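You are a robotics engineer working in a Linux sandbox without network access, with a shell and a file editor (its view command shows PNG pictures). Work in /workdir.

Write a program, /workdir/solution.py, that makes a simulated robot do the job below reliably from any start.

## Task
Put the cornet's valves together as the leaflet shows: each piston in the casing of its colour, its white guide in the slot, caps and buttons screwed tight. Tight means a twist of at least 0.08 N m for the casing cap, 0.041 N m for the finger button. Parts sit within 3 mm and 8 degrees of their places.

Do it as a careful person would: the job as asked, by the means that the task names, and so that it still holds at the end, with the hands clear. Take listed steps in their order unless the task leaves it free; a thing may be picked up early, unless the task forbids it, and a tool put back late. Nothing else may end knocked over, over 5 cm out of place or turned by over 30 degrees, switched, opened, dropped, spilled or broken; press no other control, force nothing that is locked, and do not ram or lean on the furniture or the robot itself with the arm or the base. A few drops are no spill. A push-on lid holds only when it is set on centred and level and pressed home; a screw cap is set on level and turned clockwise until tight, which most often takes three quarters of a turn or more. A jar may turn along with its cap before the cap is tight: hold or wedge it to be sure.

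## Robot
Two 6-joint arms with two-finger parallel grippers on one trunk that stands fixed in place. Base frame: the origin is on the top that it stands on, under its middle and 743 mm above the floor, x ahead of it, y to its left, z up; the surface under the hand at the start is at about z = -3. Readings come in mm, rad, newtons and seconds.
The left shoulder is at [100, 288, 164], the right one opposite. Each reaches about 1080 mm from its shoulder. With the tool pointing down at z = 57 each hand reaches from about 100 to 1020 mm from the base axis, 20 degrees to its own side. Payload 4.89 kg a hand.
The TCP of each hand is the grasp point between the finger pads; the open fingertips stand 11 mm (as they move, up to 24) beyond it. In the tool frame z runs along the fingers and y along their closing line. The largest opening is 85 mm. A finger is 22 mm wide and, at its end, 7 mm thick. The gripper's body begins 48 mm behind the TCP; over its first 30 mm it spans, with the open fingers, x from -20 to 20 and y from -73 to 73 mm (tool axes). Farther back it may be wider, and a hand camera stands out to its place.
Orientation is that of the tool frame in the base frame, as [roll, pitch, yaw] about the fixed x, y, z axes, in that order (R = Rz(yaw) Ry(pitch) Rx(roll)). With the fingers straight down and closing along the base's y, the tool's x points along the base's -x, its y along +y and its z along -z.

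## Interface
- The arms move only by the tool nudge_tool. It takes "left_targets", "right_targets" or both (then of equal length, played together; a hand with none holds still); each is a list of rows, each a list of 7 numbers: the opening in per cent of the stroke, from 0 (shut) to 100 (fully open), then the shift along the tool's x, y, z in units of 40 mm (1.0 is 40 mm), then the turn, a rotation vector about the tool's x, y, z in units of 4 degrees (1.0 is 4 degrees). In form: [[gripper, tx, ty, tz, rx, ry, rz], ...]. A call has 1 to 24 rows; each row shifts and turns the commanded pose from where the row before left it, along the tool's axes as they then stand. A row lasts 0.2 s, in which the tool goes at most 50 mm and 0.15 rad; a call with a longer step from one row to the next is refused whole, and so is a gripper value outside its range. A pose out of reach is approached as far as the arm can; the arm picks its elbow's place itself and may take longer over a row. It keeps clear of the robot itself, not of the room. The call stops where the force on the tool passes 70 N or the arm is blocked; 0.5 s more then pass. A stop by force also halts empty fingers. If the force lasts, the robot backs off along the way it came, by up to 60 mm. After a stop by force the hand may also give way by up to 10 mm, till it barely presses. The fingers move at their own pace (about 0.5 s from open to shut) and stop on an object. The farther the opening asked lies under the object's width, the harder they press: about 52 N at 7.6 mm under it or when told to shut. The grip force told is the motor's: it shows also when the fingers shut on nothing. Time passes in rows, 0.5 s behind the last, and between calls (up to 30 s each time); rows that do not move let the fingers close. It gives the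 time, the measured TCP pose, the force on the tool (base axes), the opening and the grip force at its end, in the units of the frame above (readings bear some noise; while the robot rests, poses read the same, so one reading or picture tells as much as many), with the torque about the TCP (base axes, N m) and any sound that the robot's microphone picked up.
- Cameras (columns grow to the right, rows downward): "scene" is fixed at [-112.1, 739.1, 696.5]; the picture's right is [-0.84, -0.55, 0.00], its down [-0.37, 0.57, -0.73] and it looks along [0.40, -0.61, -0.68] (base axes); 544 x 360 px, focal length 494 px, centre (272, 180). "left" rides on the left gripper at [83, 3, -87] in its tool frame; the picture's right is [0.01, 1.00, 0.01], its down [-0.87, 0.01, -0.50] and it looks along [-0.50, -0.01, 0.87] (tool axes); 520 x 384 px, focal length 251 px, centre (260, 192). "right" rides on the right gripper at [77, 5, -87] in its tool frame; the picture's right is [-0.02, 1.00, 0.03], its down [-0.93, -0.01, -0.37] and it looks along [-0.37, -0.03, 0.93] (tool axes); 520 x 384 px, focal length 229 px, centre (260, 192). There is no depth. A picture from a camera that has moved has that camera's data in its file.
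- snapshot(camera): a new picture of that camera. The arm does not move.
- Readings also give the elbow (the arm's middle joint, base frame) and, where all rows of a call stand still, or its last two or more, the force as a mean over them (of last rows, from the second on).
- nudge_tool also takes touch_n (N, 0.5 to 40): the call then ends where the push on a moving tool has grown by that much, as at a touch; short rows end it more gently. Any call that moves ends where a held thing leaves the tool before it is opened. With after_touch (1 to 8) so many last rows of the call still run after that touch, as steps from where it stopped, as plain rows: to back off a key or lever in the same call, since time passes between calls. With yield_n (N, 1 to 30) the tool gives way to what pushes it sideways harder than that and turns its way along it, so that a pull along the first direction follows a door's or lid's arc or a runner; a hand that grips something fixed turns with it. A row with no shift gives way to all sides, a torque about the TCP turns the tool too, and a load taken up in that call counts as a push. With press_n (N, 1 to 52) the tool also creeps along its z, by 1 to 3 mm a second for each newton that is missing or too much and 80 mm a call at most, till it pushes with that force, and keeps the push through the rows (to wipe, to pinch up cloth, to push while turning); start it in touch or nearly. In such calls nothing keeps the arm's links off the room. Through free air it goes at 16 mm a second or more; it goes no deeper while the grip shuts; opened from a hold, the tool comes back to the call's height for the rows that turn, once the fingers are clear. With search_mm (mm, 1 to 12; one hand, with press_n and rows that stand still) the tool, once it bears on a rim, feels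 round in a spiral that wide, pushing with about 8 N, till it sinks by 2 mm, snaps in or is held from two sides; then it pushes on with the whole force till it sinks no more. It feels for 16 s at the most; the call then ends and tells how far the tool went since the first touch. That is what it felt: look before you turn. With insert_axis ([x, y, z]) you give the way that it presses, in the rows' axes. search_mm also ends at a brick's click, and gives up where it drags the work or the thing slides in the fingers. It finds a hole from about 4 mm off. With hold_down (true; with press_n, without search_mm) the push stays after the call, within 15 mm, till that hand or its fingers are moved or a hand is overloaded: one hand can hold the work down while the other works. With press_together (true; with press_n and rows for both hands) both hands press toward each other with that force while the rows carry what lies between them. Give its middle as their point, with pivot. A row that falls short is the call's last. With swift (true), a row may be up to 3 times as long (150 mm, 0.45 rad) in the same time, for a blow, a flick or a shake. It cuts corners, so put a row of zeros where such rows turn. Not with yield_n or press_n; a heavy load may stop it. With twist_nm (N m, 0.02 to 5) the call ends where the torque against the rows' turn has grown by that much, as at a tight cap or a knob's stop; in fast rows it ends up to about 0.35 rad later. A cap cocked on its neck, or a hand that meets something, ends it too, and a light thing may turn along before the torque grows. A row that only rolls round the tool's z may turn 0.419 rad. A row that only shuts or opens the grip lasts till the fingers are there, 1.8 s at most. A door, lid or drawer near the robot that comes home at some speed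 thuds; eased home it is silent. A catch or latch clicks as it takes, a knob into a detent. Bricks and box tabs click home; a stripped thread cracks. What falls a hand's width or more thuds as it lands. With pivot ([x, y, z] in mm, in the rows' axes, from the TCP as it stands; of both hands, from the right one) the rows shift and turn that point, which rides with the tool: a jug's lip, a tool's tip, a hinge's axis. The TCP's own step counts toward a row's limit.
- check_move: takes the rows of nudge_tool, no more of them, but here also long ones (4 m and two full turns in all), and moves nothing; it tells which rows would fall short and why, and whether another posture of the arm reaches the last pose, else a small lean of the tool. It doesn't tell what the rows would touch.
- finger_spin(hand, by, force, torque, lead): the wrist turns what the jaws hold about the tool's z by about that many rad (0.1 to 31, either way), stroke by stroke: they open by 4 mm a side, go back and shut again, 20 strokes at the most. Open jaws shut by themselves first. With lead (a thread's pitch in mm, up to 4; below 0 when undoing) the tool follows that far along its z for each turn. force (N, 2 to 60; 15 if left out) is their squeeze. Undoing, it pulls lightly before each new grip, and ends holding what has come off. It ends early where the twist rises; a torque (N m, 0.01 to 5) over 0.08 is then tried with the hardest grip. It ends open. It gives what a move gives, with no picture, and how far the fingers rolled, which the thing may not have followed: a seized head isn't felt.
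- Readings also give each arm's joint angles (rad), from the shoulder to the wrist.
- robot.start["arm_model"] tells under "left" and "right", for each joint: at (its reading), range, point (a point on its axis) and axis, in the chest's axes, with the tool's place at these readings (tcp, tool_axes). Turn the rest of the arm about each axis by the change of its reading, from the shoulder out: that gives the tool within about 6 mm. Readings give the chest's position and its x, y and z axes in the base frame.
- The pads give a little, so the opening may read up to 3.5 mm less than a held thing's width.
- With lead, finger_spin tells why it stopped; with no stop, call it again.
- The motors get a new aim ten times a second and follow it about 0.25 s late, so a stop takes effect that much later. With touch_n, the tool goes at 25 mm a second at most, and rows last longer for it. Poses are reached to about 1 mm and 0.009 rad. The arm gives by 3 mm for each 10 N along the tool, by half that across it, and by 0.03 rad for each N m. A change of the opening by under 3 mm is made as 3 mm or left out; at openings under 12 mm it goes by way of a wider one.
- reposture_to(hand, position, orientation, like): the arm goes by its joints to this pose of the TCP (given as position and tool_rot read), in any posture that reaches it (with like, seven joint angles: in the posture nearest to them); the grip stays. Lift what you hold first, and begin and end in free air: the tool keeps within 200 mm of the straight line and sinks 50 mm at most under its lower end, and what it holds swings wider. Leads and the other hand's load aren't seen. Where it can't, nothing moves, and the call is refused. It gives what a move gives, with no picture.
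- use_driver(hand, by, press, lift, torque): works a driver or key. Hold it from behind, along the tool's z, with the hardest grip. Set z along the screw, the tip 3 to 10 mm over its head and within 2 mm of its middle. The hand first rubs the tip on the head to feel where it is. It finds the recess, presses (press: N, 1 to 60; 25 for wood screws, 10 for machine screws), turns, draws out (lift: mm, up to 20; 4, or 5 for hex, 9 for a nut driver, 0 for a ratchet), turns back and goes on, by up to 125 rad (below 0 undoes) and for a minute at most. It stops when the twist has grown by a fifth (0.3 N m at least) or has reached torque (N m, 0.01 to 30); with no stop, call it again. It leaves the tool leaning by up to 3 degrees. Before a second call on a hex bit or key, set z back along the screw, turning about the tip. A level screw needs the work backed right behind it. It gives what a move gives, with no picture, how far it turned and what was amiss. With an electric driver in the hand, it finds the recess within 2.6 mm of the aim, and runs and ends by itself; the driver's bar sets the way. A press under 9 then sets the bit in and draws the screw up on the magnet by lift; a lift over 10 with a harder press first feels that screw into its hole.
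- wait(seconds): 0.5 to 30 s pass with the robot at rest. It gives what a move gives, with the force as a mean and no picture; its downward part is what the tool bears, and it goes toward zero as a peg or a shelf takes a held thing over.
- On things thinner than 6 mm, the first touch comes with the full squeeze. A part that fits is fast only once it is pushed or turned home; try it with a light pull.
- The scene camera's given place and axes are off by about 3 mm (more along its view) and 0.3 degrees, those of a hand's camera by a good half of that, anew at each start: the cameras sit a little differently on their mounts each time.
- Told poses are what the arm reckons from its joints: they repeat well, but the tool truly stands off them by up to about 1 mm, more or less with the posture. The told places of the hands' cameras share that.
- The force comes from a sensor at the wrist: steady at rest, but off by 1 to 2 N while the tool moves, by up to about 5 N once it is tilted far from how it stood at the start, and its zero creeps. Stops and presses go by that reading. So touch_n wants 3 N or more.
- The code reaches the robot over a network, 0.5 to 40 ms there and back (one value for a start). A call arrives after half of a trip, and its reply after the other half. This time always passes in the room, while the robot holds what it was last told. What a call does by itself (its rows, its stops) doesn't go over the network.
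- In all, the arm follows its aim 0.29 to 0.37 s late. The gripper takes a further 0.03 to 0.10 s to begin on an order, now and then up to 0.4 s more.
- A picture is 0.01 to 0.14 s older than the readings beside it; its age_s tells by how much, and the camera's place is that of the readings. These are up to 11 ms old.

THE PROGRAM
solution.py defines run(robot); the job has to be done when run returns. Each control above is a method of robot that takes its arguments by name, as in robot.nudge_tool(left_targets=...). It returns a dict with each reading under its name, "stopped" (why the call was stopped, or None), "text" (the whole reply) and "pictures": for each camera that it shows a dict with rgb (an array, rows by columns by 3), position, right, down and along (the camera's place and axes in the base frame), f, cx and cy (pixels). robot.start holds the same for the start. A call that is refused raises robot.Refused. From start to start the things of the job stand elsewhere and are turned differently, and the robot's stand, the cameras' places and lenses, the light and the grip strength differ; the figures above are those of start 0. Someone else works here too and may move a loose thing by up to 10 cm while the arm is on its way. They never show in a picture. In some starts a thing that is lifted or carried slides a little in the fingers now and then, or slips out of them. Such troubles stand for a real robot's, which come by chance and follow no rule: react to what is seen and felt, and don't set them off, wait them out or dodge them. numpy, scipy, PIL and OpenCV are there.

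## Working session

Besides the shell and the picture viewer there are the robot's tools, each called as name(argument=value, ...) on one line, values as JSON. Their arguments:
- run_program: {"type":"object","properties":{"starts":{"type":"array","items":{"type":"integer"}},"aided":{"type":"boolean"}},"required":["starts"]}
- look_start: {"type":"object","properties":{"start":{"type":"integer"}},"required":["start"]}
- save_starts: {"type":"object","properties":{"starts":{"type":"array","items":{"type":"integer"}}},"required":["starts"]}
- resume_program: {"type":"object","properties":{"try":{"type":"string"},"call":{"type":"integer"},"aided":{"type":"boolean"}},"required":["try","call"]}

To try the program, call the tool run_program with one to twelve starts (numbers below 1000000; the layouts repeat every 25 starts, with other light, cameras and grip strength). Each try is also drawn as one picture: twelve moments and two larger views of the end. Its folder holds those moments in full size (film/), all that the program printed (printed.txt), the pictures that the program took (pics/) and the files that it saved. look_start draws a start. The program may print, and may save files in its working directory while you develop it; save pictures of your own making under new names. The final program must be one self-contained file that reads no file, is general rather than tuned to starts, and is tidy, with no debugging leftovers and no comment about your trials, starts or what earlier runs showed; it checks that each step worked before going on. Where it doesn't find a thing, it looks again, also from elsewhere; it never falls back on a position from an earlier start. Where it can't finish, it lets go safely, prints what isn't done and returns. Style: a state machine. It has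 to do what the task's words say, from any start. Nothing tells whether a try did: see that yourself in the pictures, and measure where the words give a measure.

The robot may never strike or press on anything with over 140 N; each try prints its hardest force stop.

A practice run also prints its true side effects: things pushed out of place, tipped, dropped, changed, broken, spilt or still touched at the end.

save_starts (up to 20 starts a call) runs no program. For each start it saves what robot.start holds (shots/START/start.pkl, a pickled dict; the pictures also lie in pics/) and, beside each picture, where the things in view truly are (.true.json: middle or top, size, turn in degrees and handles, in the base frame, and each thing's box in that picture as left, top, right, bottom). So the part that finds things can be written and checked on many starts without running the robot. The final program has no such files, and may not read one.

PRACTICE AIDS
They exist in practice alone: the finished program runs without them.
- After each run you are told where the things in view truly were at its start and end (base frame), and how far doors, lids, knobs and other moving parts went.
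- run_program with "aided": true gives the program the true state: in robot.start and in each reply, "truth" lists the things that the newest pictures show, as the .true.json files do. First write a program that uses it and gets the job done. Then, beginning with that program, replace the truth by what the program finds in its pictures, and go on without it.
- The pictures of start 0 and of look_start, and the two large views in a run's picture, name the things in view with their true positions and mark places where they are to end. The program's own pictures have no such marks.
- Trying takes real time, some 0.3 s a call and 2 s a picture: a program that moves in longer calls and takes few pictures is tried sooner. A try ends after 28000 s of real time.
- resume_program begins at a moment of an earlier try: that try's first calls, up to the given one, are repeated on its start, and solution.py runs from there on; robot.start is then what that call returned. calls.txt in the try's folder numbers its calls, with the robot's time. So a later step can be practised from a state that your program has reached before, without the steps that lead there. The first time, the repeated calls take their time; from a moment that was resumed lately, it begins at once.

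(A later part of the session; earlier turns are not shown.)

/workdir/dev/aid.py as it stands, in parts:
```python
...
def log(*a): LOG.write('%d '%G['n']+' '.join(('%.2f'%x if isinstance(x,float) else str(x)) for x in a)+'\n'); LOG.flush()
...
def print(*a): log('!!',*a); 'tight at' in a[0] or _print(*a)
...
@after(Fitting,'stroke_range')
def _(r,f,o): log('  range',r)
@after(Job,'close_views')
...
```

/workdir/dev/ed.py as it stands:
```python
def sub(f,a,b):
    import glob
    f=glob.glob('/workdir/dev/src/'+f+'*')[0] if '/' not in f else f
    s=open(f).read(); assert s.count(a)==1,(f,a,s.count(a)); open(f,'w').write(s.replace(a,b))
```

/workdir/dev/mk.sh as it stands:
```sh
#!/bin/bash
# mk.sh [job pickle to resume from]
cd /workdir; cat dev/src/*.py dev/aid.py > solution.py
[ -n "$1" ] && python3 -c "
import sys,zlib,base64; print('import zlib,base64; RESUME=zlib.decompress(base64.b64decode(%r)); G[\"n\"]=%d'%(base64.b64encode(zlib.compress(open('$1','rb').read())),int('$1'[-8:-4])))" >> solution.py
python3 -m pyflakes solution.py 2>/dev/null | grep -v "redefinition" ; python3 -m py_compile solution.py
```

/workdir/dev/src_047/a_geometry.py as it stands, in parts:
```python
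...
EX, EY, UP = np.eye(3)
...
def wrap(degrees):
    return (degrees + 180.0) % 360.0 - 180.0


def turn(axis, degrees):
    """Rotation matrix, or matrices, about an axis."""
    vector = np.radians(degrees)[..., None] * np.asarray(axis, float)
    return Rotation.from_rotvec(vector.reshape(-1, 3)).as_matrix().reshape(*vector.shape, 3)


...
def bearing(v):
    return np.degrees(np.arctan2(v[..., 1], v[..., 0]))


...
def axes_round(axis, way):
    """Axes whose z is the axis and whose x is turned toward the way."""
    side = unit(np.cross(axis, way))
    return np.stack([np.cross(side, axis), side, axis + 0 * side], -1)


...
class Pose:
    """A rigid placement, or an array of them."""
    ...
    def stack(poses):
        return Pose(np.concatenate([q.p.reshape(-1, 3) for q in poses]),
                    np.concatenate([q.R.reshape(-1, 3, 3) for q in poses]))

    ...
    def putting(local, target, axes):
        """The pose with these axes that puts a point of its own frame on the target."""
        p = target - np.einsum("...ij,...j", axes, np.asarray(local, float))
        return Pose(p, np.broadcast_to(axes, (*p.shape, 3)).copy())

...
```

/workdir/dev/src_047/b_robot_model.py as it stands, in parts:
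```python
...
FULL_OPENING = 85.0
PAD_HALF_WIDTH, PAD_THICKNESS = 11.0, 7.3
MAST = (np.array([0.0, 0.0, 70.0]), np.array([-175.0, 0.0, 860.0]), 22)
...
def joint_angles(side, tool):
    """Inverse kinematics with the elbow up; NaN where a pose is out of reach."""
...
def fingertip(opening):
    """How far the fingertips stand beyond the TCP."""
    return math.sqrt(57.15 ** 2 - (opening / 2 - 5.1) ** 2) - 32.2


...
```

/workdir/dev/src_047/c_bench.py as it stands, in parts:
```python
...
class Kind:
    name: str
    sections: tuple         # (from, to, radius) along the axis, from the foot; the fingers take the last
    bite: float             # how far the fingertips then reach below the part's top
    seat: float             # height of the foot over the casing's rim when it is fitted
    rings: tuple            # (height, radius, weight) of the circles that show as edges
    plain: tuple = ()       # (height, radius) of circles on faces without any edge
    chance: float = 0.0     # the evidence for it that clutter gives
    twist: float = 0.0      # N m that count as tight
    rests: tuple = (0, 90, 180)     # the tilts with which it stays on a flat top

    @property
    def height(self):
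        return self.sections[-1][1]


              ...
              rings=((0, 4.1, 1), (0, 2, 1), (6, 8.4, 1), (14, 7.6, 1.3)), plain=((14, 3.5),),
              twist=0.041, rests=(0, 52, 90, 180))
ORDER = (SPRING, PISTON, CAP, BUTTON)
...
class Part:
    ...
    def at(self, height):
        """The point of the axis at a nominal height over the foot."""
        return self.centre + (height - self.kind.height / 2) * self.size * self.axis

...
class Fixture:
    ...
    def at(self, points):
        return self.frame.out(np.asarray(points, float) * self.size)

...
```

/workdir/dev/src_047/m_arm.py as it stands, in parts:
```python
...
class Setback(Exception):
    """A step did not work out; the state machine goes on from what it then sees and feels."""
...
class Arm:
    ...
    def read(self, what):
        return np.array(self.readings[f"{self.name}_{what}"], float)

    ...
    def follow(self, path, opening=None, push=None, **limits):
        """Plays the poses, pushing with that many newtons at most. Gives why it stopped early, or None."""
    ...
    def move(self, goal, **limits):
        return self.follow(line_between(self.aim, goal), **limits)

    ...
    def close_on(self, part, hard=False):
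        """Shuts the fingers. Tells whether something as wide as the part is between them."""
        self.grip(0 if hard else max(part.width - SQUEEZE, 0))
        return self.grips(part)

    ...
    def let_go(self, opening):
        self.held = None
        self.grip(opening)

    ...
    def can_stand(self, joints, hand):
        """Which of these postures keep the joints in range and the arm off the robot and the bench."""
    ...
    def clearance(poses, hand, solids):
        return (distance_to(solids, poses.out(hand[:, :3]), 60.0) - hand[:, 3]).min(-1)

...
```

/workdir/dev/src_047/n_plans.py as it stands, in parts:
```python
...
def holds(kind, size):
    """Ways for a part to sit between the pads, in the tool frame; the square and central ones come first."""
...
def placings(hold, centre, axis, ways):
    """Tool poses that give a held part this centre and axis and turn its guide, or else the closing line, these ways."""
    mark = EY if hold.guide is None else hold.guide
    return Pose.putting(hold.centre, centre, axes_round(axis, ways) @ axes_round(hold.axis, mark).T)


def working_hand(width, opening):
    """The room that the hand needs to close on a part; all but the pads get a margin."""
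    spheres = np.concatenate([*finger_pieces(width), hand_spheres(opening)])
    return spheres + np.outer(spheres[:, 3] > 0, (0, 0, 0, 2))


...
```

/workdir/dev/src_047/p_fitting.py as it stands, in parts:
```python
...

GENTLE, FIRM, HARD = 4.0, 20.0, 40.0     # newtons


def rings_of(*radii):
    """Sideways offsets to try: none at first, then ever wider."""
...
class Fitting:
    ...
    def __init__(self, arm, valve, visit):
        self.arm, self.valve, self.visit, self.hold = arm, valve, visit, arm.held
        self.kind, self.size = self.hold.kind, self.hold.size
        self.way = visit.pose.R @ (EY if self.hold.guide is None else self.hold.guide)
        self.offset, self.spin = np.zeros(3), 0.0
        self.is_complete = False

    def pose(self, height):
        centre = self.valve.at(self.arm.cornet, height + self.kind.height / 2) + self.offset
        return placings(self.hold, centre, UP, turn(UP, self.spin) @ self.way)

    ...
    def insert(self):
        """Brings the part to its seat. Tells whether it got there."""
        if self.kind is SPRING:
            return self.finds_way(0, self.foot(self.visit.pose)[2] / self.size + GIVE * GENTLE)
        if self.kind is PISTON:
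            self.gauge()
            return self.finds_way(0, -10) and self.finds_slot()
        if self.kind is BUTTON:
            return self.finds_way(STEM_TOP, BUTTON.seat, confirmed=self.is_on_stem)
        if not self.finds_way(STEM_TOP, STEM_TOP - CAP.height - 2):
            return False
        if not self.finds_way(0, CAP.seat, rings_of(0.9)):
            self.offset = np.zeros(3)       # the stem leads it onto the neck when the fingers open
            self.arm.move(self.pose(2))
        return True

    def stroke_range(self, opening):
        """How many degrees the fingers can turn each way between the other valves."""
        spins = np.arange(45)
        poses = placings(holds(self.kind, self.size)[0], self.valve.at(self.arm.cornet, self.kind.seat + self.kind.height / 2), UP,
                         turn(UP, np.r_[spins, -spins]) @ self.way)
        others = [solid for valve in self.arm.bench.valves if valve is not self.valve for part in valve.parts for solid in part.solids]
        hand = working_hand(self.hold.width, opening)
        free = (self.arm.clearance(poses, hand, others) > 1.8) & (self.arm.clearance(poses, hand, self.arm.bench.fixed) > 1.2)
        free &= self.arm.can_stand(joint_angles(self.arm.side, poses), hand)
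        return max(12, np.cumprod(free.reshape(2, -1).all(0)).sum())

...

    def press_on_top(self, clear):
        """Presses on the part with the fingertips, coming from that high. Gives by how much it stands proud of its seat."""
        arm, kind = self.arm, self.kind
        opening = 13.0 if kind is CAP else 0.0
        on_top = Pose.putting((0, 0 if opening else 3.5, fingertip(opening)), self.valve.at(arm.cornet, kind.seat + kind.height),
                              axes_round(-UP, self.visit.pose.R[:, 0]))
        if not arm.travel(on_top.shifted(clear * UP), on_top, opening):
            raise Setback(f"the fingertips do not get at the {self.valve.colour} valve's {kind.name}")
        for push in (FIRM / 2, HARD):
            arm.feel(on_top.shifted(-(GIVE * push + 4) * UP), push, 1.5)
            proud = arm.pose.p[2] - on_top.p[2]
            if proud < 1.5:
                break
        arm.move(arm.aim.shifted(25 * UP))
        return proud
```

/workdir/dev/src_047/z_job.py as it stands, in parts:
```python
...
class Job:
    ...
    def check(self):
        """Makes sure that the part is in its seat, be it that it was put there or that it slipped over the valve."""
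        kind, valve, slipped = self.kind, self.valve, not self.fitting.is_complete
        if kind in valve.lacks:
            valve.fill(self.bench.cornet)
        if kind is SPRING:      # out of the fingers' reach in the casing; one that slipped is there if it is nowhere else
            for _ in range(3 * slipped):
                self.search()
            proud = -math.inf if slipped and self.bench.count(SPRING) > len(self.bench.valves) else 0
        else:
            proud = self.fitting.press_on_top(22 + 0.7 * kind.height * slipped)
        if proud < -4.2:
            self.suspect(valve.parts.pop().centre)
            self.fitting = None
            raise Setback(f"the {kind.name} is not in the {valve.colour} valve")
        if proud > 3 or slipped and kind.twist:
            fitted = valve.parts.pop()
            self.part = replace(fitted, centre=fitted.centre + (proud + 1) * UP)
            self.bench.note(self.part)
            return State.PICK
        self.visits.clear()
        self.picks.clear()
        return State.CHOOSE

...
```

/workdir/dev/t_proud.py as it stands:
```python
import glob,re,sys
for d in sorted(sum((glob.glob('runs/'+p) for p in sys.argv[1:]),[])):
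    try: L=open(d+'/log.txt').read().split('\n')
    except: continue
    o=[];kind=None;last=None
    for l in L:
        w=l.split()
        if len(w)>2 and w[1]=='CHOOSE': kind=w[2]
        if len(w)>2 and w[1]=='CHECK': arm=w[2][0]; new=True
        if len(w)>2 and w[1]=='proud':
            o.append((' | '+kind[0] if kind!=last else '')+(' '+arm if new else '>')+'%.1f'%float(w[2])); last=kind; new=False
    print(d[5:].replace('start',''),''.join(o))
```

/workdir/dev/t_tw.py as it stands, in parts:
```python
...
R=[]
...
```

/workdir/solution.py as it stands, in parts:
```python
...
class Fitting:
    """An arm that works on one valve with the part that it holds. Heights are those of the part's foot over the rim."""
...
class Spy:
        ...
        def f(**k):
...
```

```bash
cd /workdir/dev && cat ed.py
PYTHONPATH=. python3 - <<'E'
from ed import sub
s=open('src/p_fitting.py').read()
a=s.index('    def stroke_range(self, opening):'); b=s.index('    def press_on_top')
new='''    def stroke_range(self):
        """How many degrees the fingers can turn the part each way between the other valves."""
        spins = np.arange(45)
        poses = placings(self.hold, self.valve.at(self.arm.cornet, self.kind.seat + self.kind.height / 2), UP,
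                         turn(UP, np.r_[spins, -spins]) @ self.way)
        others = [solid for valve in self.arm.bench.valves if valve is not self.valve for part in valve.parts for solid in part.solids]
        hand = working_hand(self.hold.width, self.hold.width + PLAY)
        free = (self.arm.clearance(poses, hand, others) > 1.8) & (self.arm.clearance(poses, hand, self.arm.bench.fixed) > 1.2)
        free &= self.arm.can_stand(joint_angles(self.arm.side, poses), hand)
        return np.cumprod(free.reshape(2, -1).all(0)).sum()

    @property
    def twist(self):
        return self.arm.read("wrist_torque")[2]

    def turn_to(self, spin, **limits):
        self.spin = spin
        return self.arm.move(self.pose(self.kind.seat), **limits)

    def regrip(self, spin, hard):
        self.arm.let_go(self.hold.width + PLAY)
        self.turn_to(spin)
        if not self.arm.close_on(self.hold, hard):
            raise Setback(f"the {self.kind.name} is no longer on the {self.valve.colour} valve")

    def screw_down(self, reach):
        """Turns the part clockwise, stroke by stroke. Gives by how many degrees, and the twist that it bears if it got tight."""
        arm, kind, turned, slips = self.arm, self.kind, 0.0, 0
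        trusted = 8 - reach         # nearer to a stroke's end, a twist may come from a finger on the next valve
        while turned < MOST_TURN:
            self.regrip(reach, hard=slips or turned > 0.6 * MOST_TURN)
            slack = max(self.twist, self.idle_twist)
            wanted = kind.twist * max(2 - slips / 3, 1) + 0.03      # as much to spare as the pads' friction allows
            stiff = self.turn_to(-reach, twist_nm=1.2 * kind.twist)
            self.spin = wrap(bearing(arm.pose.R[:, 1]) - bearing(self.way))
            turned += reach - self.spin
            slips += bool(stiff) and self.spin > trusted
            while stiff and self.spin > trusted:
                self.spin -= 1.5
                arm.follow(Pose.stack([self.pose(kind.seat)] * 3))
                if self.twist - slack >= wanted:
                    return turned, self.twist - slack
            if slips == 8:
                return turned, 1.2 * kind.twist
        return turned, None

    def tighten(self):
        """Screws the part down. Gives the twist that it then bears, or None if it does not get tight."""
        self.spin = -self.stroke_range()
        self.arm.move(self.pose(self.height), twist_nm=self.kind.twist)
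        self.hold, self.offset = holds(self.kind, self.size)[0], np.zeros(3)
        reach = max(self.stroke_range(), 12)
        for _ in range(3):
            turned, twist = self.screw_down(reach)
            if turned > LEAST_TURN:
                break
            twist = None        # tight so soon, it is cocked and has to be undone
            for _ in range(math.ceil((turned + LEAST_TURN + 60) / (2 * reach))):
                self.regrip(-reach, hard=True)
                self.turn_to(reach)
        self.arm.held = self.hold
        return twist

'''
open('src/p_fitting.py','w').write(s[:a]+new+s[b:])
sub('p','''GENTLE, FIRM, HARD = 4.0, 20.0, 40.0     # newtons
''','''GENTLE, FIRM, HARD = 4.0, 20.0, 40.0     # newtons
LEAST_TURN, MOST_TURN = 240, 1600        # degrees within which a thread gets tight
PLAY = 5.0                               # how far the fingers open between two strokes
''')
sub('p','''        self.offset, self.spin = np.zeros(3), 0.0
        self.is_complete''','''        self.offset, self.spin, self.idle_twist = np.zeros(3), 0.0, 0.0
        self.is_complete''')
sub('p','''Tells whether it got there."""
''','''Tells whether it got there."""
        self.idle_twist = self.twist
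''')
sub('p','''        on_top = Pose.putting((0, 0 if opening else 3.5, fingertip(opening)), self.valve.at(arm.cornet, kind.seat + kind.height),
                              axes_round(-UP, self.visit.pose.R[:, 0]))''','''        top = self.valve.at(arm.cornet, kind.seat - kind.draw + kind.height)
        on_top = Pose.putting((0, 0 if opening else 3.5, fingertip(opening) - PAD_GIVE), top, axes_round(-UP, self.visit.pose.R[:, 0]))''')
sub('p','if proud < 1.5:','if proud < 0.6:')
sub('b','PAD_HALF_WIDTH, PAD_THICKNESS = 11.0, 7.3','PAD_HALF_WIDTH, PAD_THICKNESS, PAD_GIVE = 11.0, 7.3, 0.9')
sub('c','''    rests: tuple''','''    draw: float = 0.0       # how far its thread then has drawn it below that seat
    rests: tuple''')
sub('c','twist=0.041, rests','twist=0.041, draw=1.2, rests')
sub('z','if proud < -4.2:','if proud < -3:')
sub('z','if proud > 3 or slipped','if proud > 2.7 or slipped')
sub('z','fitted.centre + (proud + 1) * UP','fitted.centre + (proud - kind.draw) * UP')
E
sed -i "s/^def _(r,f,o): log('  range',r)/def _(r,f): log('  range',r)\n@after(Fitting,'screw_down')\ndef _(r,f,o): log('  screwed',float(r[0]),r[1],float(f.spin),float(f.idle_twist))/" aid.py; grep -n "screwed" aid.py; sed -n 80,261p src/c_bench.py
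```

```text
def sub(f,a,b):
    import glob
    f=glob.glob('/workdir/dev/src/'+f+'*')[0] if '/' not in f else f
    s=open(f).read(); assert s.count(a)==1,(f,a,s.count(a)); open(f,'w').write(s.replace(a,b))
71:def _(r,f,o): log('  screwed',float(r[0]),r[1],float(f.spin),float(f.idle_twist))

    @property
    def top(self):
        return self.at(self.kind.height)

    @property
    def width(self):
        return 2 * self.kind.sections[-1][2] * self.size

    @property
    def tilt(self):
        return float(angle_between(self.axis, UP))

    @property
    def credit(self):
        return self.strength + 1.5 * CONVINCING * self.examined

    @property
    def is_sure(self):
        return self.credit > 2 * CONVINCING

    def solids(self):
        return [Cone(self.at(low), self.at(high), radius * self.size) for low, high, radius in self.kind.sections]

    def spheres(self):
        return np.pad(np.concatenate([solid.hull[::2] for solid in self.solids]), ((0, 0), (0, 1)))

    def overlaps(self, other):
        return min(solid.distance(a.centre) for a, b in ((self, other), (other, self)) for solid in b.solids) < 6

    def straightened(self):
        """What is nearly upright or nearly level is taken to be so."""
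        tilt = 90 * round(self.tilt / 90)
        if abs(self.tilt - tilt) > min(8, 250 / self.kind.height):
            return self
        return replace(self, axis=unit(self.axis * ([1, 1, 0] if tilt == 90 else UP)))

    def between_pads(self):
        """A part in the tool frame, as the closing pads centre and align it."""
        return replace(self, centre=self.centre * [1, 0, 1], axis=unit(self.axis * [1, 0, 1]))

    def seen_from(self, pose):
        guide = None if self.guide is None else self.guide @ pose.R
        return replace(self, centre=pose.into(self.centre), axis=self.axis @ pose.R, guide=guide)

    def carried_by(self, pose):
        guide = None if self.guide is None else pose.R @ self.guide
        return replace(self, centre=pose.out(self.centre), axis=pose.R @ self.axis, guide=guide)


@dataclass(frozen=True)
class Fixture:
    """Something screwed to the table: its origin on the table, its turn and its size factor."""
    origin: np.ndarray
    yaw: float
    size: float = 1.0

    @property
    def frame(self):
        return Pose(self.origin, turn(UP, self.yaw))

    def at(self, points):
        return self.frame.out(np.asarray(points, float) * self.size)

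    def box(self, corners):
        return Box(self.frame, *(np.array(corners, float) * self.size))

    def cone(self, start, end):
        return Cone(self.at(start[:3]), self.at(end[:3]), start[3] * self.size, end[3] * self.size)


@dataclass(eq=False)
class Valve:
    place: float            # along the cornet
    colour: str
    parts: list = field(default_factory=list)

    @property
    def lacks(self):
        return ORDER[len(self.parts):]

    def at(self, cornet, height):
        """The point of the casing's axis at a nominal height over its rim."""
        return cornet.at((0, self.place, RIM_HEIGHT + height))

    def fill(self, cornet):
        """Takes the next part to be in its seat."""
        kind = self.lacks[0]
        self.parts.append(Part(kind, cornet.size, self.at(cornet, kind.seat + kind.height / 2), colour=self.colour,
                               guide=heading(cornet.yaw + SLOT) if kind is PISTON else None))


class Bench:
    """What is known of the table and of everything that stands on it."""

    def __init__(self):
        self.level = -5.0
        self.leaflet = None     # pose of the printed face: x to the left, y up the sheet, z out of its back
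        self.cornet = self.rack = self.tray = None
        self.parts = []         # the loose ones, and guesses at them
        self.valves = []
        self.fixed = self.fixed_things()

    @property
    def size(self):
        return self.cornet.size

    def settle(self, cornet):
        """Takes the table's height and the size factor from the exactly measured cornet."""
        self.cornet, self.level = cornet, cornet.origin[2]
        self.rack = Fixture(np.r_[self.rack.origin[:2], self.level], self.rack.yaw, cornet.size)
        self.tray = Fixture(np.r_[self.tray.origin[:2], self.level], self.tray.yaw)
        self.fixed = self.fixed_things()

    def boards(self):
        boards = ((self.cornet, CORNET_BOARD), (self.rack, RACK_BOARD), (self.tray, TRAY_BOARD))
        return [fixture.box(corners) for fixture, corners in boards if fixture]

    def uprights(self):
        """The fixed things that stand up from the table and the boards."""
        solids = [Cone((0, 0, -10), (0, 0, 100), 54), Cone(*MAST)]
        if self.leaflet is not None:
            width, height = LEAFLET_HALF
            floor = Pose(self.leaflet.p * [1, 1, 0] + self.level * UP, turn(UP, bearing(self.leaflet.R[:, 1])))
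            solids += [Box(self.leaflet, (-width - 3, -height - 3, -2), (width + 3, height + 3, 10)),
                       Box(floor, (0, -width, 0), (130, width, 150))]
        if self.cornet:
            solids += [self.cornet.box(block) for block in CORNET_BLOCKS]
            solids += [self.cornet.cone(a, b) for tube in CORNET_TUBES for a, b in zip(tube, tube[1:])]
            for y in CASING_PLACES:
                solids += [self.cornet.cone((0, y, 37, 12), (0, y, RIM_HEIGHT - 7, 11.7)),
                           self.cornet.cone((0, y, RIM_HEIGHT - 7, NECK), (0, y, RIM_HEIGHT, NECK))]
        if self.rack:
            solids.append(self.rack.box(RACK_BLOCK))
        return solids

    def pegs(self):
        """The pegs and screw heads on the boards."""
        solids = []
        for fixture, (low, high), rows in ((self.cornet, CORNET_BOARD, ()), (self.rack, RACK_BOARD, RACK_PEGS), (self.tray, TRAY_BOARD, TRAY_PEGS)):
            pegs = [(x, *row) for x in RACK_PLACES for row in rows]
            pegs += [(x, y, 3.3, 2) for x in (low[0] + 7.5, high[0] - 7.5) for y in (low[1] + 7.5, high[1] - 7.5)]
            solids += [fixture.cone((x, y, high[2], r), (x, y, high[2] + height, r)) for x, y, r, height in pegs if fixture]
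        return solids

    def fixed_things(self):
        table = Box(BASE_FRAME, (-900, -1500, -400), (1500, 1500, self.level))
        unexplored = [] if self.cornet else [Box(BASE_FRAME, *corners) for corners in UNEXPLORED]
        return [table] + self.boards() + self.uprights() + self.pegs() + unexplored

    def sure_parts(self):
        return [part for part in self.parts if part.is_sure] + [part for valve in self.valves for part in valve.parts]

    def count(self, kind):
        return sum(part.kind is kind for part in self.sure_parts())

    @property
    def lacks_piston(self):
        return self.count(PISTON) < len(self.valves)

    def racked_pistons(self):
        return [Part(PISTON, self.size, self.rack.at((x, 0, RACK_FLOOR + PISTON.height / 2))) for x in RACK_PLACES]

    def solids(self, without=None):
        return self.fixed + [solid for part in self.sure_parts() if part is not without for solid in part.solids]

    def note(self, part, instead_of=None):
        """Takes a loose part in the place of whatever was thought to be there."""
        self.parts = [other for other in self.parts if other is not instead_of and not other.overlaps(part)] + [part]

    def floor(self, points):
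        """Height of the table, the board or the ledge between the rack's holes under each point."""
        heights = np.full(points.shape[:-1], self.level)
        for board in self.boards() + [self.rack.box(ledge) for ledge in RACK_LEDGES]:
            on_it = (np.abs(board.frame.into(points))[..., :2] < board.half[:2]).all(-1)
            heights = np.where(on_it, board.bounds[1, 2], heights)
        return heights

    def depth_in_floor(self, part):
        """By how much the floor has to be lower than was thought, for a part to rest on it where it is seen."""
        depth = self.floor(part.centre) - part.centre[2] + part.size * resting_height(part.kind, part.axis)
```

```bash
cd /workdir && ls runs/047_start72/job09* runs/047_start72/job06* && dev/mk.sh runs/047_start72/job0614.pkl && cat >> solution.py <<'E'
_sd=Fitting.screw_down; _seen=set()
def _fake(f,reach):
    t,w=_sd(f,reach)
    if f.kind not in _seen: _seen.add(f.kind); return 100,w
    return t,w
Fitting.screw_down=_fake
E
```

```text
runs/047_start72/job0614.pkl
runs/047_start72/job0930.pkl
runs/047_start72/job0977.pkl
```

resume_program(try="047_start72", call=614, aided=true)

```text
start 72: the program ran to its end; ended at 2754 s after 914 calls; force stops 0; side effects: none; picture: runs/048_start72/film.png
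truly, at the start (base frame, mm): red piston middle [248.0, 275.0, 58.0], turned -58.0 degrees; green piston middle [304.0, 273.0, 58.0], turned -143.0 degrees; blue piston middle [193.0, 278.0, 58.0], turned -73.0 degrees; casing cap middle [319.0, -267.0, 8.0], turned -168.0 degrees; casing cap middle [304.0, 10.0, 3.0], turned 54.0 degrees; leaflet middle [479.0, 23.0, 131.0], turned -100.0 degrees
truly, at the end (base frame, mm): casing cap middle [192.0, -58.0, 133.0], turned -7.0 degrees; finger button middle [192.0, -58.0, 162.0], turned 137.0 degrees; casing cap middle [193.0, -31.0, 133.0], turned 134.0 degrees; finger button middle [193.0, -31.0, 162.0], turned -102.0 degrees; casing cap middle [194.0, -4.0, 133.0], turned -148.0 degrees; finger button middle [195.0, -4.0, 162.0], turned -33.0 degrees
Setback: the left arm was stopped on its way: stopped in row 5 (left hand): the held thing left the tool; the commanded pose is now the measured one.
Setback: the button does not go to its seat in the red valve.
Setback: the button does not go to its seat in the red valve.
The valves are put together.
```

```bash
cd /workdir && cut -c1-170 runs/048_start72/log.txt | grep -v "views\|sinks False" | head -150; grep -c "sinks False" runs/048_start72/log.txt
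```

```text
614 CHOOSE cap green cap[500.  320.    4.4] T0 s63
614 EXAMINE left t1150 cpu1 mem107
634   rec cap[500.3 319.9   3.1] T0 s73 | true casing cap [ 0.7  0.1 -0.1] T0 Y143.0
634 PICK left t1187 cpu7 mem208
639   close True 25.20 25.38 19.8 [0.  0.9 0.6]
640 STOP stopped in row 5 (left hand): the held thing left the tool; the commanded pose is now the measured one
640 !! Setback: the left arm was stopped on its way: stopped in row 5 (left hand): the held thing left the tool; the commanded pose is now the measured one.
640 RECOVER left t1203 cpu7 mem208
641 CHOOSE cap green cap[ 154.7 -395.4   10.8] T89 s11
641 SEARCH left t1205 cpu7 mem208
659 CHOOSE cap green cap[500.5 318.7   3.1] T0 s74
659 EXAMINE left t1230 cpu12 mem237
677   rec cap[500.5 318.9   3.1] T0 s72 | true casing cap [ 0.5  0.1 -0.1] T0 Y141.0
677 PICK left t1266 cpu17 mem263
683   close True 25.20 25.38 19.7 [-0.5  0.6  1.5]
684 CARRY left t1287 cpu17 mem263
686 INSERT left t1292 cpu17 mem263
688   sinks True to 13.90 at 12.7 [0. 0.] 0.00 [-0.6 -0.4  0.9]
690   sinks True to -5.00 at -4.1* [0. 0.] 0.00 [ 0.  -0.6  1. ]
690 TIGHTEN left t1301 cpu18 mem263
690   range 21
691   range 22
761   screwed 596.47 0.51 20.32 0.00
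872   screwed 446.15 0.20 17.15 0.00
872 !! The green valve's cap is tight at 0.20 N m.
872   tw 10/1 20/1 10/1 10/1 10/1 10/1 10/1 10/1 0/2 20/1 10/0 0/1 0/1 20/1 -90*/1 150*/3 -10/1 10/1 20/1 10/1 0/1 10/1 10/1 20/0 10/1 70/1 40*/3 -70*/0
872 RELEASE left t1620 cpu18 mem263
874 CHECK left t1624 cpu18 mem263
879    proud -1.10 True [0.1 0.2 1.3] 13.20
880 CHOOSE button red button[ 360.  -279.1    5.2] T0 s48
880 EXAMINE right t1634 cpu18 mem263
902   rec button[ 359.8 -279.4    5.2] T0 s36 | true finger button [ 1.2 -0.6 -0.2] T0 Y-31.0
902 PICK right t1678 cpu25 mem263
909   close True 17.20 17.12 19.9 [0.3 0.5 0.3]
910 CARRY right t1701 cpu25 mem263
912 INSERT right t1704 cpu25 mem263
1020 !! Setback: the button does not go to its seat in the red valve.
1020 RECOVER right t1828 cpu25 mem263
1021 SET_DOWN right t1829 cpu25 mem263
1026 CHOOSE button red button[ 277.5 -314.2   14.7] T30 s40
1026 EXAMINE right t1843 cpu26 mem263
1045   rec button[ 278.1 -311.9   13.4] T1 s37 | true finger button [-0.1 -0.1 -0.4] T0 Y66.0
1045 PICK right t1874 cpu34 mem263
1054   close True 16.80 17.12 19.8 [-0.7  0.7  1.2]
1055 CARRY left t1905 cpu34 mem263
1058 INSERT left t1912 cpu34 mem263
1166 !! Setback: the button does not go to its seat in the red valve.
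1166 RECOVER left t2036 cpu35 mem263
1167 SET_DOWN left t2038 cpu35 mem263
1172 CHOOSE button red button[500.  320.    6.4] T0 s37
1172 EXAMINE left t2052 cpu35 mem263
1192   rec button[499.8 319.    5.1] T0 s41 | true finger button [ 0.2  0.  -0.1] T0 Y-7.0
1192 PICK left t2083 cpu41 mem263
1198   close True 16.80 17.12 20.1 [-0.3  0.9  0.3]
1199 CARRY left t2100 cpu41 mem263
1201 INSERT left t2106 cpu41 mem263
1221   sinks True to 22.30 at 22.6* [1.1 0.5] 0.00 [-1.1 -0.5  1.5]
1225   on stem True
1225 TIGHTEN left t2134 cpu41 mem263
1225   range 45
1226   range 45
1292   screwed 575.06 0.15 41.39 -0.01
1345   screwed 447.33 0.11 27.53 -0.01
1345 !! The red valve's button is tight at 0.11 N m.
1345   tw 0/-3 -10/1 -10/1 -10/1 -10/0 -10/1 -10/0 -60*/0 -50*/1 -10/1 -10/1 0/0 -20/0 -60*/0 -70*/0
1345 RELEASE left t2386 cpu41 mem263
1347 CHECK left t2390 cpu41 mem263
1351    proud 0.99 True [-0.1  0.1  1.2] 0.00
1352    proud -1.91 True [ 0.2 -0.4  3.2] 0.00
1353 CHOOSE button blue button[ 500.  -280.     6.4] T0 s36
1353 EXAMINE right t2401 cpu41 mem263
1373   rec button[ 499.9 -279.7    5.5] T1 s44 | true finger button [ 0.1 -0.3 -0.5] T0 Y-17.0
1373 PICK right t2432 cpu47 mem263
1379   close True 17.20 17.12 19.9 [ 0.4 -0.1 -0.6]
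1380 CARRY right t2453 cpu47 mem263
1382 INSERT right t2458 cpu47 mem263
1384   sinks True to 22.30 at 21.7 [0. 0.] 0.00 [ 0.  -0.2  1.7]
1388   on stem True
1388 TIGHTEN right t2467 cpu47 mem263
1388   range 45
1389   range 45
1432   screwed 577.63 0.13 -15.11 -0.02
1432 !! The blue valve's button is tight at 0.13 N m.
1432   tw 0/5 -20/-1 -20/-0 -20/-0 -40/-1 -10/-0 -20/-0 -30*/-0
1432 RELEASE right t2562 cpu47 mem263
1434 CHECK right t2565 cpu47 mem263
1438    proud -2.03 True [0.5 0.2 1.1] 0.00
1439 CHOOSE button green button[  97.7 -202.     6.1] T16 s29
1439 EXAMINE right t2573 cpu48 mem263
1457   rec button[  99.4 -201.7    5.4] T2 s38 | true finger button [ 0.6 -0.3 -0.4] T0 Y-154.0
1457 PICK right t2602 cpu54 mem263
1465   close True 17.20 17.12 18.9 [0.4 0.4 1.7]
1466 CARRY left t2629 cpu55 mem263
1468 INSERT left t2632 cpu55 mem263
1470   sinks True to 22.30 at 22.0 [0. 0.] 0.00 [0.2 0.6 2.2]
1474   on stem True
1474 TIGHTEN left t2641 cpu55 mem263
1474   range 14
1475   range 38
1517   screwed 616.37 0.13 19.52 -0.02
1517 !! The green valve's button is tight at 0.13 N m.
1517   tw -20/6 -20/1 -20/1 -20/1 -20/1 -10/1 -10/1 -20/1 -20*/1 -20*/1
1517 RELEASE left t2737 cpu55 mem263
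1519 CHECK left t2740 cpu55 mem263
1523    proud -1.91 True [-0.4  0.   1.5] 0.00
1524 CHOOSE button red button[  99.4 -201.7    5.4] T0 s38
1524 FINISH left t2748 cpu55 mem263
1524 RECOVER left t2748 cpu55 mem263
1524 RECOVER left t2748 cpu55 mem263
1524 RECOVER left t2748 cpu55 mem263
1528 !! The valves are put together.
78
```

```bash
cd /workdir && grep "sinks False" runs/048_start72/log.txt | awk '{printf "%s:%s%s%s%s  ", $1,$7,$8,$9,$10} NR%6==0{print ""}'; echo; awk '$1+0>=909 && $1+0<=935' runs/048_start72/raw.txt | cut -c1-170;  awk '$1+0>=1201 && $1+0<=1226' runs/048_start72/raw.txt | cut -c1-170; grep -h "sinks.*22.30\|on stem" runs/047_start72/log.txt
```

```text
915:24.8*[0.0.]0.00  918:24.5*[-0.1-1.2]0.00  921:25.3*[1.-0.7]  924:28.5*[1.10.5]0.00  927:27.2*[0.11.2]0.00  930:27.0*[-1.0.7]0.00  
933:27.0*[-1.1-0.5]0.00  936:27.1*[-0.1-2.4]0.00  939:26.0*[1.1-2.1]  942:27.0*[2.-1.3]  945:26.0*[2.4-0.1]  948:27.0*[2.11.1]0.00  
951:27.0*[1.32.]  954:27.0*[0.12.4]0.00  957:27.2*[-1.12.1]0.00  960:27.0*[-2.1.3]0.00  963:27.1*[-2.40.1]0.00  966:27.0*[-2.1-1.1]0.00  
969:27.2*[-1.3-2.]  972:27.2*[-0.2-3.6]0.00  975:27.2*[1.1-3.4]  978:27.0*[2.3-2.8]  981:27.2*[3.1-1.8]  984:26.7*[3.6-0.5]  
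987:26.9*[3.50.8]0.00  990:26.8*[3.2.]0.00  993:26.8*[2.13.]  996:26.6*[0.83.5]0.00  999:26.8*[-0.53.6]0.00  1002:27.0*[-1.73.2]0.00  
1005:26.8*[-2.82.3]0.00  1008:26.8*[-3.41.2]0.00  1011:27.1*[-3.6-0.1]0.00  1014:26.9*[-3.3-1.4]0.00  1017:26.8*[-2.6-2.5]0.00  1020:26.9*[-1.5-3.3]0.00  
1061:25.4*[0.0.]0.00  1064:25.6*[0.11.2]0.00  1067:27.9*[-1.0.7]0.00  1070:26.3*[-1.1-0.5]0.00  1073:26.2*[-0.1-1.2]0.00  1076:26.3*[1.-0.7]  
1079:27.5*[1.10.5]0.00  1082:27.0*[0.12.4]0.00  1085:27.1*[-1.12.1]0.00  1088:27.1*[-2.1.3]0.00  1091:26.8*[-2.40.1]0.00  1094:25.8*[-2.1-1.1]0.00  
1097:26.9*[-1.3-2.]  1100:25.7*[-0.1-2.4]0.00  1103:26.6*[1.1-2.1]  1106:26.6*[2.-1.3]  1109:27.0*[2.4-0.1]  1112:27.0*[2.11.1]0.00  
1115:26.9*[1.32.]  1118:26.8*[0.23.6]0.00  1121:26.9*[-1.13.4]0.00  1124:26.7*[-2.32.8]0.00  1127:26.9*[-3.11.8]0.00  1130:26.5*[-3.60.5]0.00  
1133:26.7*[-3.5-0.8]0.00  1136:26.8*[-3.-2.]0.00  1139:26.6*[-2.1-3.]  1142:26.6*[-0.8-3.5]0.00  1145:26.5*[0.5-3.6]  1148:26.6*[1.7-3.2]  
1151:26.6*[2.8-2.3]  1154:26.6*[3.4-1.2]  1157:26.8*[3.60.1]0.00  1160:26.9*[3.31.4]0.00  1163:26.9*[2.62.5]0.00  1166:26.6*[1.53.3]0.00  
1204:25.3*[0.0.]0.00  1207:27.6*[0.11.2]0.00  1210:26.2*[-1.0.7]0.00  1213:28.2*[-1.1-0.5]0.00  1216:25.1*[-0.1-1.2]0.00  1219:25.6*[1.-0.7]  

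909 {'right_targets': 3} [359.9, -279.1, 27.9] [-3.14, -0.002, -2.88] [0.3, 0.5, 0.3] [-0.08, 0.03, -0.01] 17.2 None
910 {'right_targets': 8} [359.0, -279.4, 74.5] [-3.14, -0.002, -2.88] [0.1, 0.2, -0.6] [-0.04, -0.01, -0.02] 17.2 None
912 {'right_targets': 12} [192.6, -3.1, 213.9] [3.141, -0.002, -1.625] [0.4, -0.1, -0.4] [0.0, 0.05, -0.01] 17.2 None
913 {'right_targets': 5, 'touch_n': 10.0} [193.8, -2.9, 192.7] [3.141, -0.002, -1.625] [0.3, -0.1, 0.1] [0.0, 0.01, -0.01] 17.2 None
914 {'right_targets': 9, 'touch_n': 3.5} [193.9, -3.6, 188.7] [3.141, -0.002, -1.625] [1.2, -0.4, -1.6] [-0.02, 0.11, -0.01] 17.2 stopped in row 7 (right hand): the force
915 {'right_targets': 1} [193.7, -2.2, 193.8] [-3.14, 0.0, -1.616] [-0.1, -0.4, 0.7] [0.01, -0.03, -0.04] 17.2 None
916 {'right_targets': 1, 'touch_n': 9.97} [194.2, -4.6, 192.7] [3.142, -0.002, -1.616] [0.0, 0.1, 0.1] [-0.03, -0.01, -0.02] 17.2 None
917 {'right_targets': 9, 'touch_n': 3.51} [194.0, -4.1, 188.4] [3.142, -0.002, -1.625] [0.7, 0.1, -0.9] [-0.02, 0.07, 0.0] 17.2 stopped in row 7 (right hand): the force o
918 {'right_targets': 1} [193.9, -4.1, 193.9] [-3.14, 0.0, -1.625] [1.0, 0.2, -0.4] [-0.06, 0.13, -0.02] 17.2 None
919 {'right_targets': 1, 'touch_n': 10.6} [195.2, -4.2, 192.3] [3.142, -0.002, -1.625] [0.5, 0.1, -0.4] [-0.04, 0.05, -0.02] 17.2 None
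920 {'right_targets': 9, 'touch_n': 4.0} [194.3, -4.2, 189.2] [3.142, -0.002, -1.625] [1.0, 1.1, -4.8] [-0.05, 0.04, -0.01] 17.2 stopped in row 5 (right hand): the force 
921 {'right_targets': 1} [195.5, -3.9, 194.3] [3.141, 0.0, -1.616] [0.5, 0.2, -0.7] [-0.05, 0.05, -0.02] 17.2 None
922 {'right_targets': 1, 'touch_n': 10.39} [195.2, -2.9, 194.2] [3.141, -0.002, -1.616] [0.2, -0.4, -0.3] [0.04, 0.01, -0.03] 17.2 None
923 {'right_targets': 9, 'touch_n': 3.9} [195.2, -3.2, 192.4] [3.141, 0.0, -1.625] [0.5, -0.4, -0.4] [0.03, 0.06, -0.03] 17.2 stopped in row 4 (right hand): the force on 
924 {'right_targets': 1} [195.1, -2.1, 195.1] [3.141, 0.0, -1.625] [0.7, -0.2, -0.3] [0.02, 0.09, -0.03] 17.2 None
925 {'right_targets': 1, 'touch_n': 9.68} [194.2, -1.4, 195.0] [-3.14, -0.01, -1.616] [0.5, -0.1, 0.2] [-0.01, 0.06, -0.03] 17.2 None
926 {'right_targets': 9, 'touch_n': 3.4} [194.0, -1.2, 193.2] [3.141, 0.0, -1.625] [0.3, 0.4, 0.3] [-0.06, 0.04, -0.02] 17.2 stopped in row 6 (right hand): the force on t
927 {'right_targets': 1} [193.2, -2.2, 194.8] [-3.14, -0.009, -1.618] [0.6, 0.2, -0.3] [-0.04, 0.06, -0.01] 17.2 None
928 {'right_targets': 1, 'touch_n': 9.69} [192.1, -2.3, 195.2] [3.142, 0.0, -1.625] [0.8, 0.2, -0.4] [-0.04, 0.1, -0.02] 17.2 None
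929 {'right_targets': 9, 'touch_n': 4.01} [192.3, -2.4, 193.0] [3.142, 0.0, -1.625] [0.3, 0.0, 0.2] [-0.02, 0.03, -0.01] 17.2 stopped in row 6 (right hand): the force on 
930 {'right_targets': 1} [193.3, -2.1, 195.0] [3.142, 0.0, -1.625] [0.1, 0.2, -0.8] [-0.06, 0.0, -0.01] 17.2 None
931 {'right_targets': 1, 'touch_n': 9.78} [192.4, -4.3, 194.9] [-3.14, 0.0, -1.616] [0.5, -0.2, -0.3] [0.0, 0.06, -0.02] 17.2 None
932 {'right_targets': 9, 'touch_n': 3.9} [192.6, -3.8, 193.0] [3.141, 0.0, -1.616] [0.2, 0.0, 0.1] [-0.02, 0.0, 0.0] 17.2 stopped in row 6 (right hand): the force on the 
933 {'right_targets': 1} [192.7, -4.4, 195.2] [-3.14, -0.01, -1.625] [0.5, -0.2, -0.4] [-0.01, 0.07, -0.01] 17.2 None
934 {'right_targets': 1, 'touch_n': 10.14} [193.6, -5.2, 195.4] [-3.142, 0.0, -1.625] [0.7, 0.4, 0.1] [-0.08, 0.09, -0.02] 17.2 None
935 {'right_targets': 9, 'touch_n': 3.49} [193.6, -5.1, 193.1] [-3.142, 0.0, -1.625] [0.4, 0.4, 0.6] [-0.07, 0.03, -0.01] 17.2 stopped in row 6 (right hand): the force on
1201 {'left_targets': 21} [194.2, -4.0, 215.0] [3.138, -0.004, 1.518] [0.4, 1.2, -0.1] [-0.16, 0.04, -0.01] 16.8 None
1202 {'left_targets': 5, 'touch_n': 10.0} [194.5, -3.4, 193.0] [-3.14, -0.002, 1.52] [-0.1, 0.7, 0.6] [-0.1, 0.0, 0.01] 16.8 None
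1203 {'left_targets': 9, 'touch_n': 3.31} [194.3, -3.3, 189.6] [-3.136, -0.002, 1.521] [0.1, 0.7, 0.5] [-0.1, -0.02, 0.0] 16.8 stopped in row 6 (left hand): the force on 
1204 {'left_targets': 1} [194.3, -3.4, 194.1] [3.136, 0.005, 1.52] [-0.3, 1.0, -0.7] [-0.15, -0.04, -0.03] 16.8 None
1205 {'left_targets': 1, 'touch_n': 10.08} [193.9, -1.6, 193.0] [3.136, 0.007, 1.52] [-0.1, 0.0, -0.1] [-0.12, 0.0, -0.01] 16.8 None
1206 {'left_targets': 9, 'touch_n': 4.02} [193.9, -2.5, 191.9] [3.138, -0.002, 1.511] [-0.1, -0.1, 0.1] [-0.13, -0.01, -0.01] 16.8 stopped in row 4 (left hand): the force
1207 {'left_targets': 1} [193.9, -1.4, 194.8] [-3.136, 0.0, 1.52] [-0.5, 1.1, -0.1] [-0.17, -0.06, -0.02] 16.8 None
1208 {'left_targets': 1, 'touch_n': 10.77} [193.1, -2.6, 194.9] [-3.136, -0.002, 1.52] [0.1, 0.9, 0.2] [-0.14, 0.02, -0.02] 16.8 None
1209 {'left_targets': 9, 'touch_n': 3.7} [193.8, -2.6, 191.7] [-3.138, 0.0, 1.52] [0.2, 0.8, 0.3] [-0.09, -0.06, -0.01] 16.8 stopped in row 6 (left hand): the force on th
1210 {'left_targets': 1} [192.6, -1.8, 195.0] [3.136, -0.002, 1.52] [-0.4, 0.8, -0.3] [-0.1, -0.06, -0.02] 16.8 None
1211 {'left_targets': 1, 'touch_n': 10.4} [191.9, -3.7, 194.0] [3.136, -0.002, 1.52] [-0.1, 1.3, 0.4] [-0.18, -0.01, -0.01] 16.8 None
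1212 {'left_targets': 9, 'touch_n': 3.47} [192.0, -3.5, 193.7] [3.136, -0.002, 1.52] [-0.2, 0.4, 0.4] [-0.07, -0.04, -0.01] 16.8 stopped in row 3 (left hand): the force o
1213 {'left_targets': 1} [192.8, -3.3, 196.3] [-3.14, 0.009, 1.52] [-0.7, 0.5, 0.0] [-0.07, -0.1, -0.02] 16.8 None
1214 {'left_targets': 1, 'touch_n': 9.6} [193.8, -4.2, 196.5] [-3.139, 0.0, 1.511] [0.1, 1.2, -0.2] [-0.17, 0.01, -0.02] 16.8 None
1215 {'left_targets': 9, 'touch_n': 4.1} [194.1, -4.0, 192.4] [-3.139, 0.0, 1.511] [0.3, 1.2, 0.4] [-0.06, 0.0, 0.0] 16.8 stopped in row 7 (left hand): the force on the t
1216 {'left_targets': 1} [194.1, -4.8, 196.7] [-3.138, 0.0, 1.52] [-0.4, 0.8, -0.2] [-0.11, -0.05, -0.02] 16.8 None
1217 {'left_targets': 1, 'touch_n': 9.17} [194.9, -3.9, 196.6] [-3.138, 0.0, 1.52] [-0.4, 1.0, 0.1] [-0.15, -0.07, -0.02] 16.8 None
1218 {'left_targets': 9, 'touch_n': 3.8} [194.9, -3.8, 192.9] [-3.138, -0.002, 1.52] [-0.2, 1.7, 0.7] [-0.13, 0.02, -0.01] 16.8 stopped in row 7 (left hand): the force on
1219 {'left_targets': 1} [194.7, -3.8, 196.3] [3.135, 0.007, 1.52] [-0.2, 0.9, 0.2] [-0.13, -0.03, -0.02] 16.8 None
1220 {'left_targets': 1, 'touch_n': 9.62} [194.8, -2.9, 196.3] [3.136, -0.002, 1.52] [0.0, 0.7, 0.3] [-0.1, -0.01, -0.02] 16.8 None
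1221 {'left_targets': 9, 'touch_n': 3.59} [194.3, -2.9, 189.9] [3.138, -0.002, 1.52] [-0.7, 0.7, 1.4] [-0.07, 0.07, 0.0] 16.8 stopped in row 9 (left hand): the force on t
1222 {'left_targets': 6, 'touch_n': 3.0} [194.8, -2.9, 189.8] [-3.142, -0.002, 1.52] [-0.8, 0.8, 0.7] [-0.12, 0.07, -0.01] 16.8 stopped in row 4 (left hand): the force on
1223 {'left_targets': 1} [194.8, -2.9, 189.8] [-3.142, -0.002, 1.52] [-0.7, 0.8, 0.9] [-0.11, 0.05, -0.01] 16.8 None
1224 {'left_targets': 6, 'touch_n': 4.07} [193.5, -2.8, 189.6] [3.134, -0.002, 1.522] [0.3, 1.0, 0.5] [-0.16, 0.01, -0.01] 16.8 stopped in row 4 (left hand): the force on
1225 {'left_targets': 1} [194.4, -2.7, 189.8] [-3.14, -0.002, 1.52] [-1.2, 0.1, 0.2] [-0.07, -0.02, -0.01] 16.8 None
1226 {'left_targets': 8, 'twist_nm': 0.04} [194.9, -2.9, 189.7] [-3.14, 0.002, 0.731] [-0.3, 0.7, -3.1] [-0.13, -0.05, 0.0] 16.8 None
800   sinks False to 22.30 at 25.4* [0. 0.] 0.00 [ 0.2  0.2 -0.1]
802   sinks True to 22.30 at 22.0* [-0.1 -1.2] 0.00 [0.1 0.9 0.8]
806   on stem True
883   sinks True to 22.30 at 21.8* [0. 0.] 0.00 [-0.7  1.   1. ]
887   on stem True
962   sinks True to 22.30 at 24.1* [0. 0.] 0.00 [-0.1  0.6  1.3]
966   on stem True
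```

```bash
cd /workdir && cat > dev/t_btn.py <<'E'
import glob,sys
for d in sorted(sum((glob.glob('runs/'+p) for p in sys.argv[1:]),[])):
    try: L=open(d+'/log.txt').read().split('\n')
    except: continue
    o=[];cur=None
    for l in L:
        w=l.split()
        if len(w)>2 and w[1]=='INSERT': cur=None
        if len(w)>6 and w[1]=='sinks' and w[4]=='22.30':
            if cur is None: cur=[]; o.append(cur)
            cur.append(w[6].rstrip('*')+('!' if w[2]=='True' else ''))
    print(d[5:].replace('start',''),' | '.join(' '.join(c) if len(c)<10 else ' '.join(c[:7])+' ..%d.. '%len(c)+c[-1] for c in o))
E
python3 dev/t_btn.py '04[1-8]*'
```

```text
041_25 
041_26 21.9! | 21.8! | 22.3!
041_38 23.6! | 22.1! | 22.6!
041_47 21.8! | 21.9! | 21.1!
041_53 
041_56 23.1! | 22.3! | 22.5!
041_59 22.4! | 22.0! | 22.4!
041_60 22.7! | 22.2! | 22.1!
041_87 22.3! | 22.0! | 21.9!
042_25 21.8! | 22.3! | 21.8!
042_51 22.7! | 22.0! | 22.3!
042_53 21.5! | 23.6! | 22.0!
042_54 22.7! | 21.9! | 22.1!
042_55 21.9! | 21.4! | 22.0!
042_57 23.7! | 22.0! | 21.8!
042_58 21.2! | 24.1! | 26.0 26.4 26.2 22.7! 22.5! 23.4! 26.1 ..12.. 22.5! | 21.6!
042_61 22.3! | 22.0! | 21.8!
042_64 22.3! | 21.9! | 21.9!
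043_65 
043_66 21.8! | 21.1! | 21.8!
043_67 
043_68 21.7! | 21.7! | 21.3!
043_69 22.4! | 22.2! | 22.5!
043_70 21.5! | 21.5! | 21.5!
043_73 21.7! | 22.0! | 21.7!
043_74 22.1! | 21.8! | 21.6!
043_96 22.2! | 22.3! | 21.2!
044_65 
045_65 
046_63 21.6! | 21.9! | 22.2!
046_65 22.0! | 22.6! | 21.7!
046_67 22.4! | 25.5 25.4 25.5 25.6 26.9 28.9 28.1 ..12.. 22.6! | 22.5!
046_72 
046_75 21.7! | 21.4! | 21.7!
046_76 22.9! | 22.2! | 22.4!
046_77 23.6! | 22.6! | 21.9!
046_78 21.8! | 21.6! | 21.4!
046_81 22.3! | 22.3! | 21.4!
047_65 22.0! | 23.6! | 21.6!
047_72 25.4 22.0! | 21.8! | 24.1!
047_79 23.8! | 22.3! | 21.9!
047_80 22.0! | 23.6! | 21.7!
047_82 25.8 25.4 25.6 25.7 29.3 24.7 23.0! | 22.1! | 21.8!
047_83 21.8! | 22.4! | 22.0!
047_84 22.5! | 22.3! | 22.5!
047_85 22.7! | 21.9! | 22.1!
047_86 21.4! | 21.6! | 23.7!
048_72 24.8 24.5 25.3 28.5 27.2 27.0 27.0 ..36.. 26.9 | 25.4 25.6 27.9 26.3 26.2 26.3 27.5 ..36.. 26.6 | 25.3 27.6 26.2 28.2 25.1 25.6 22.6! | 21.7! | 22.0!
```

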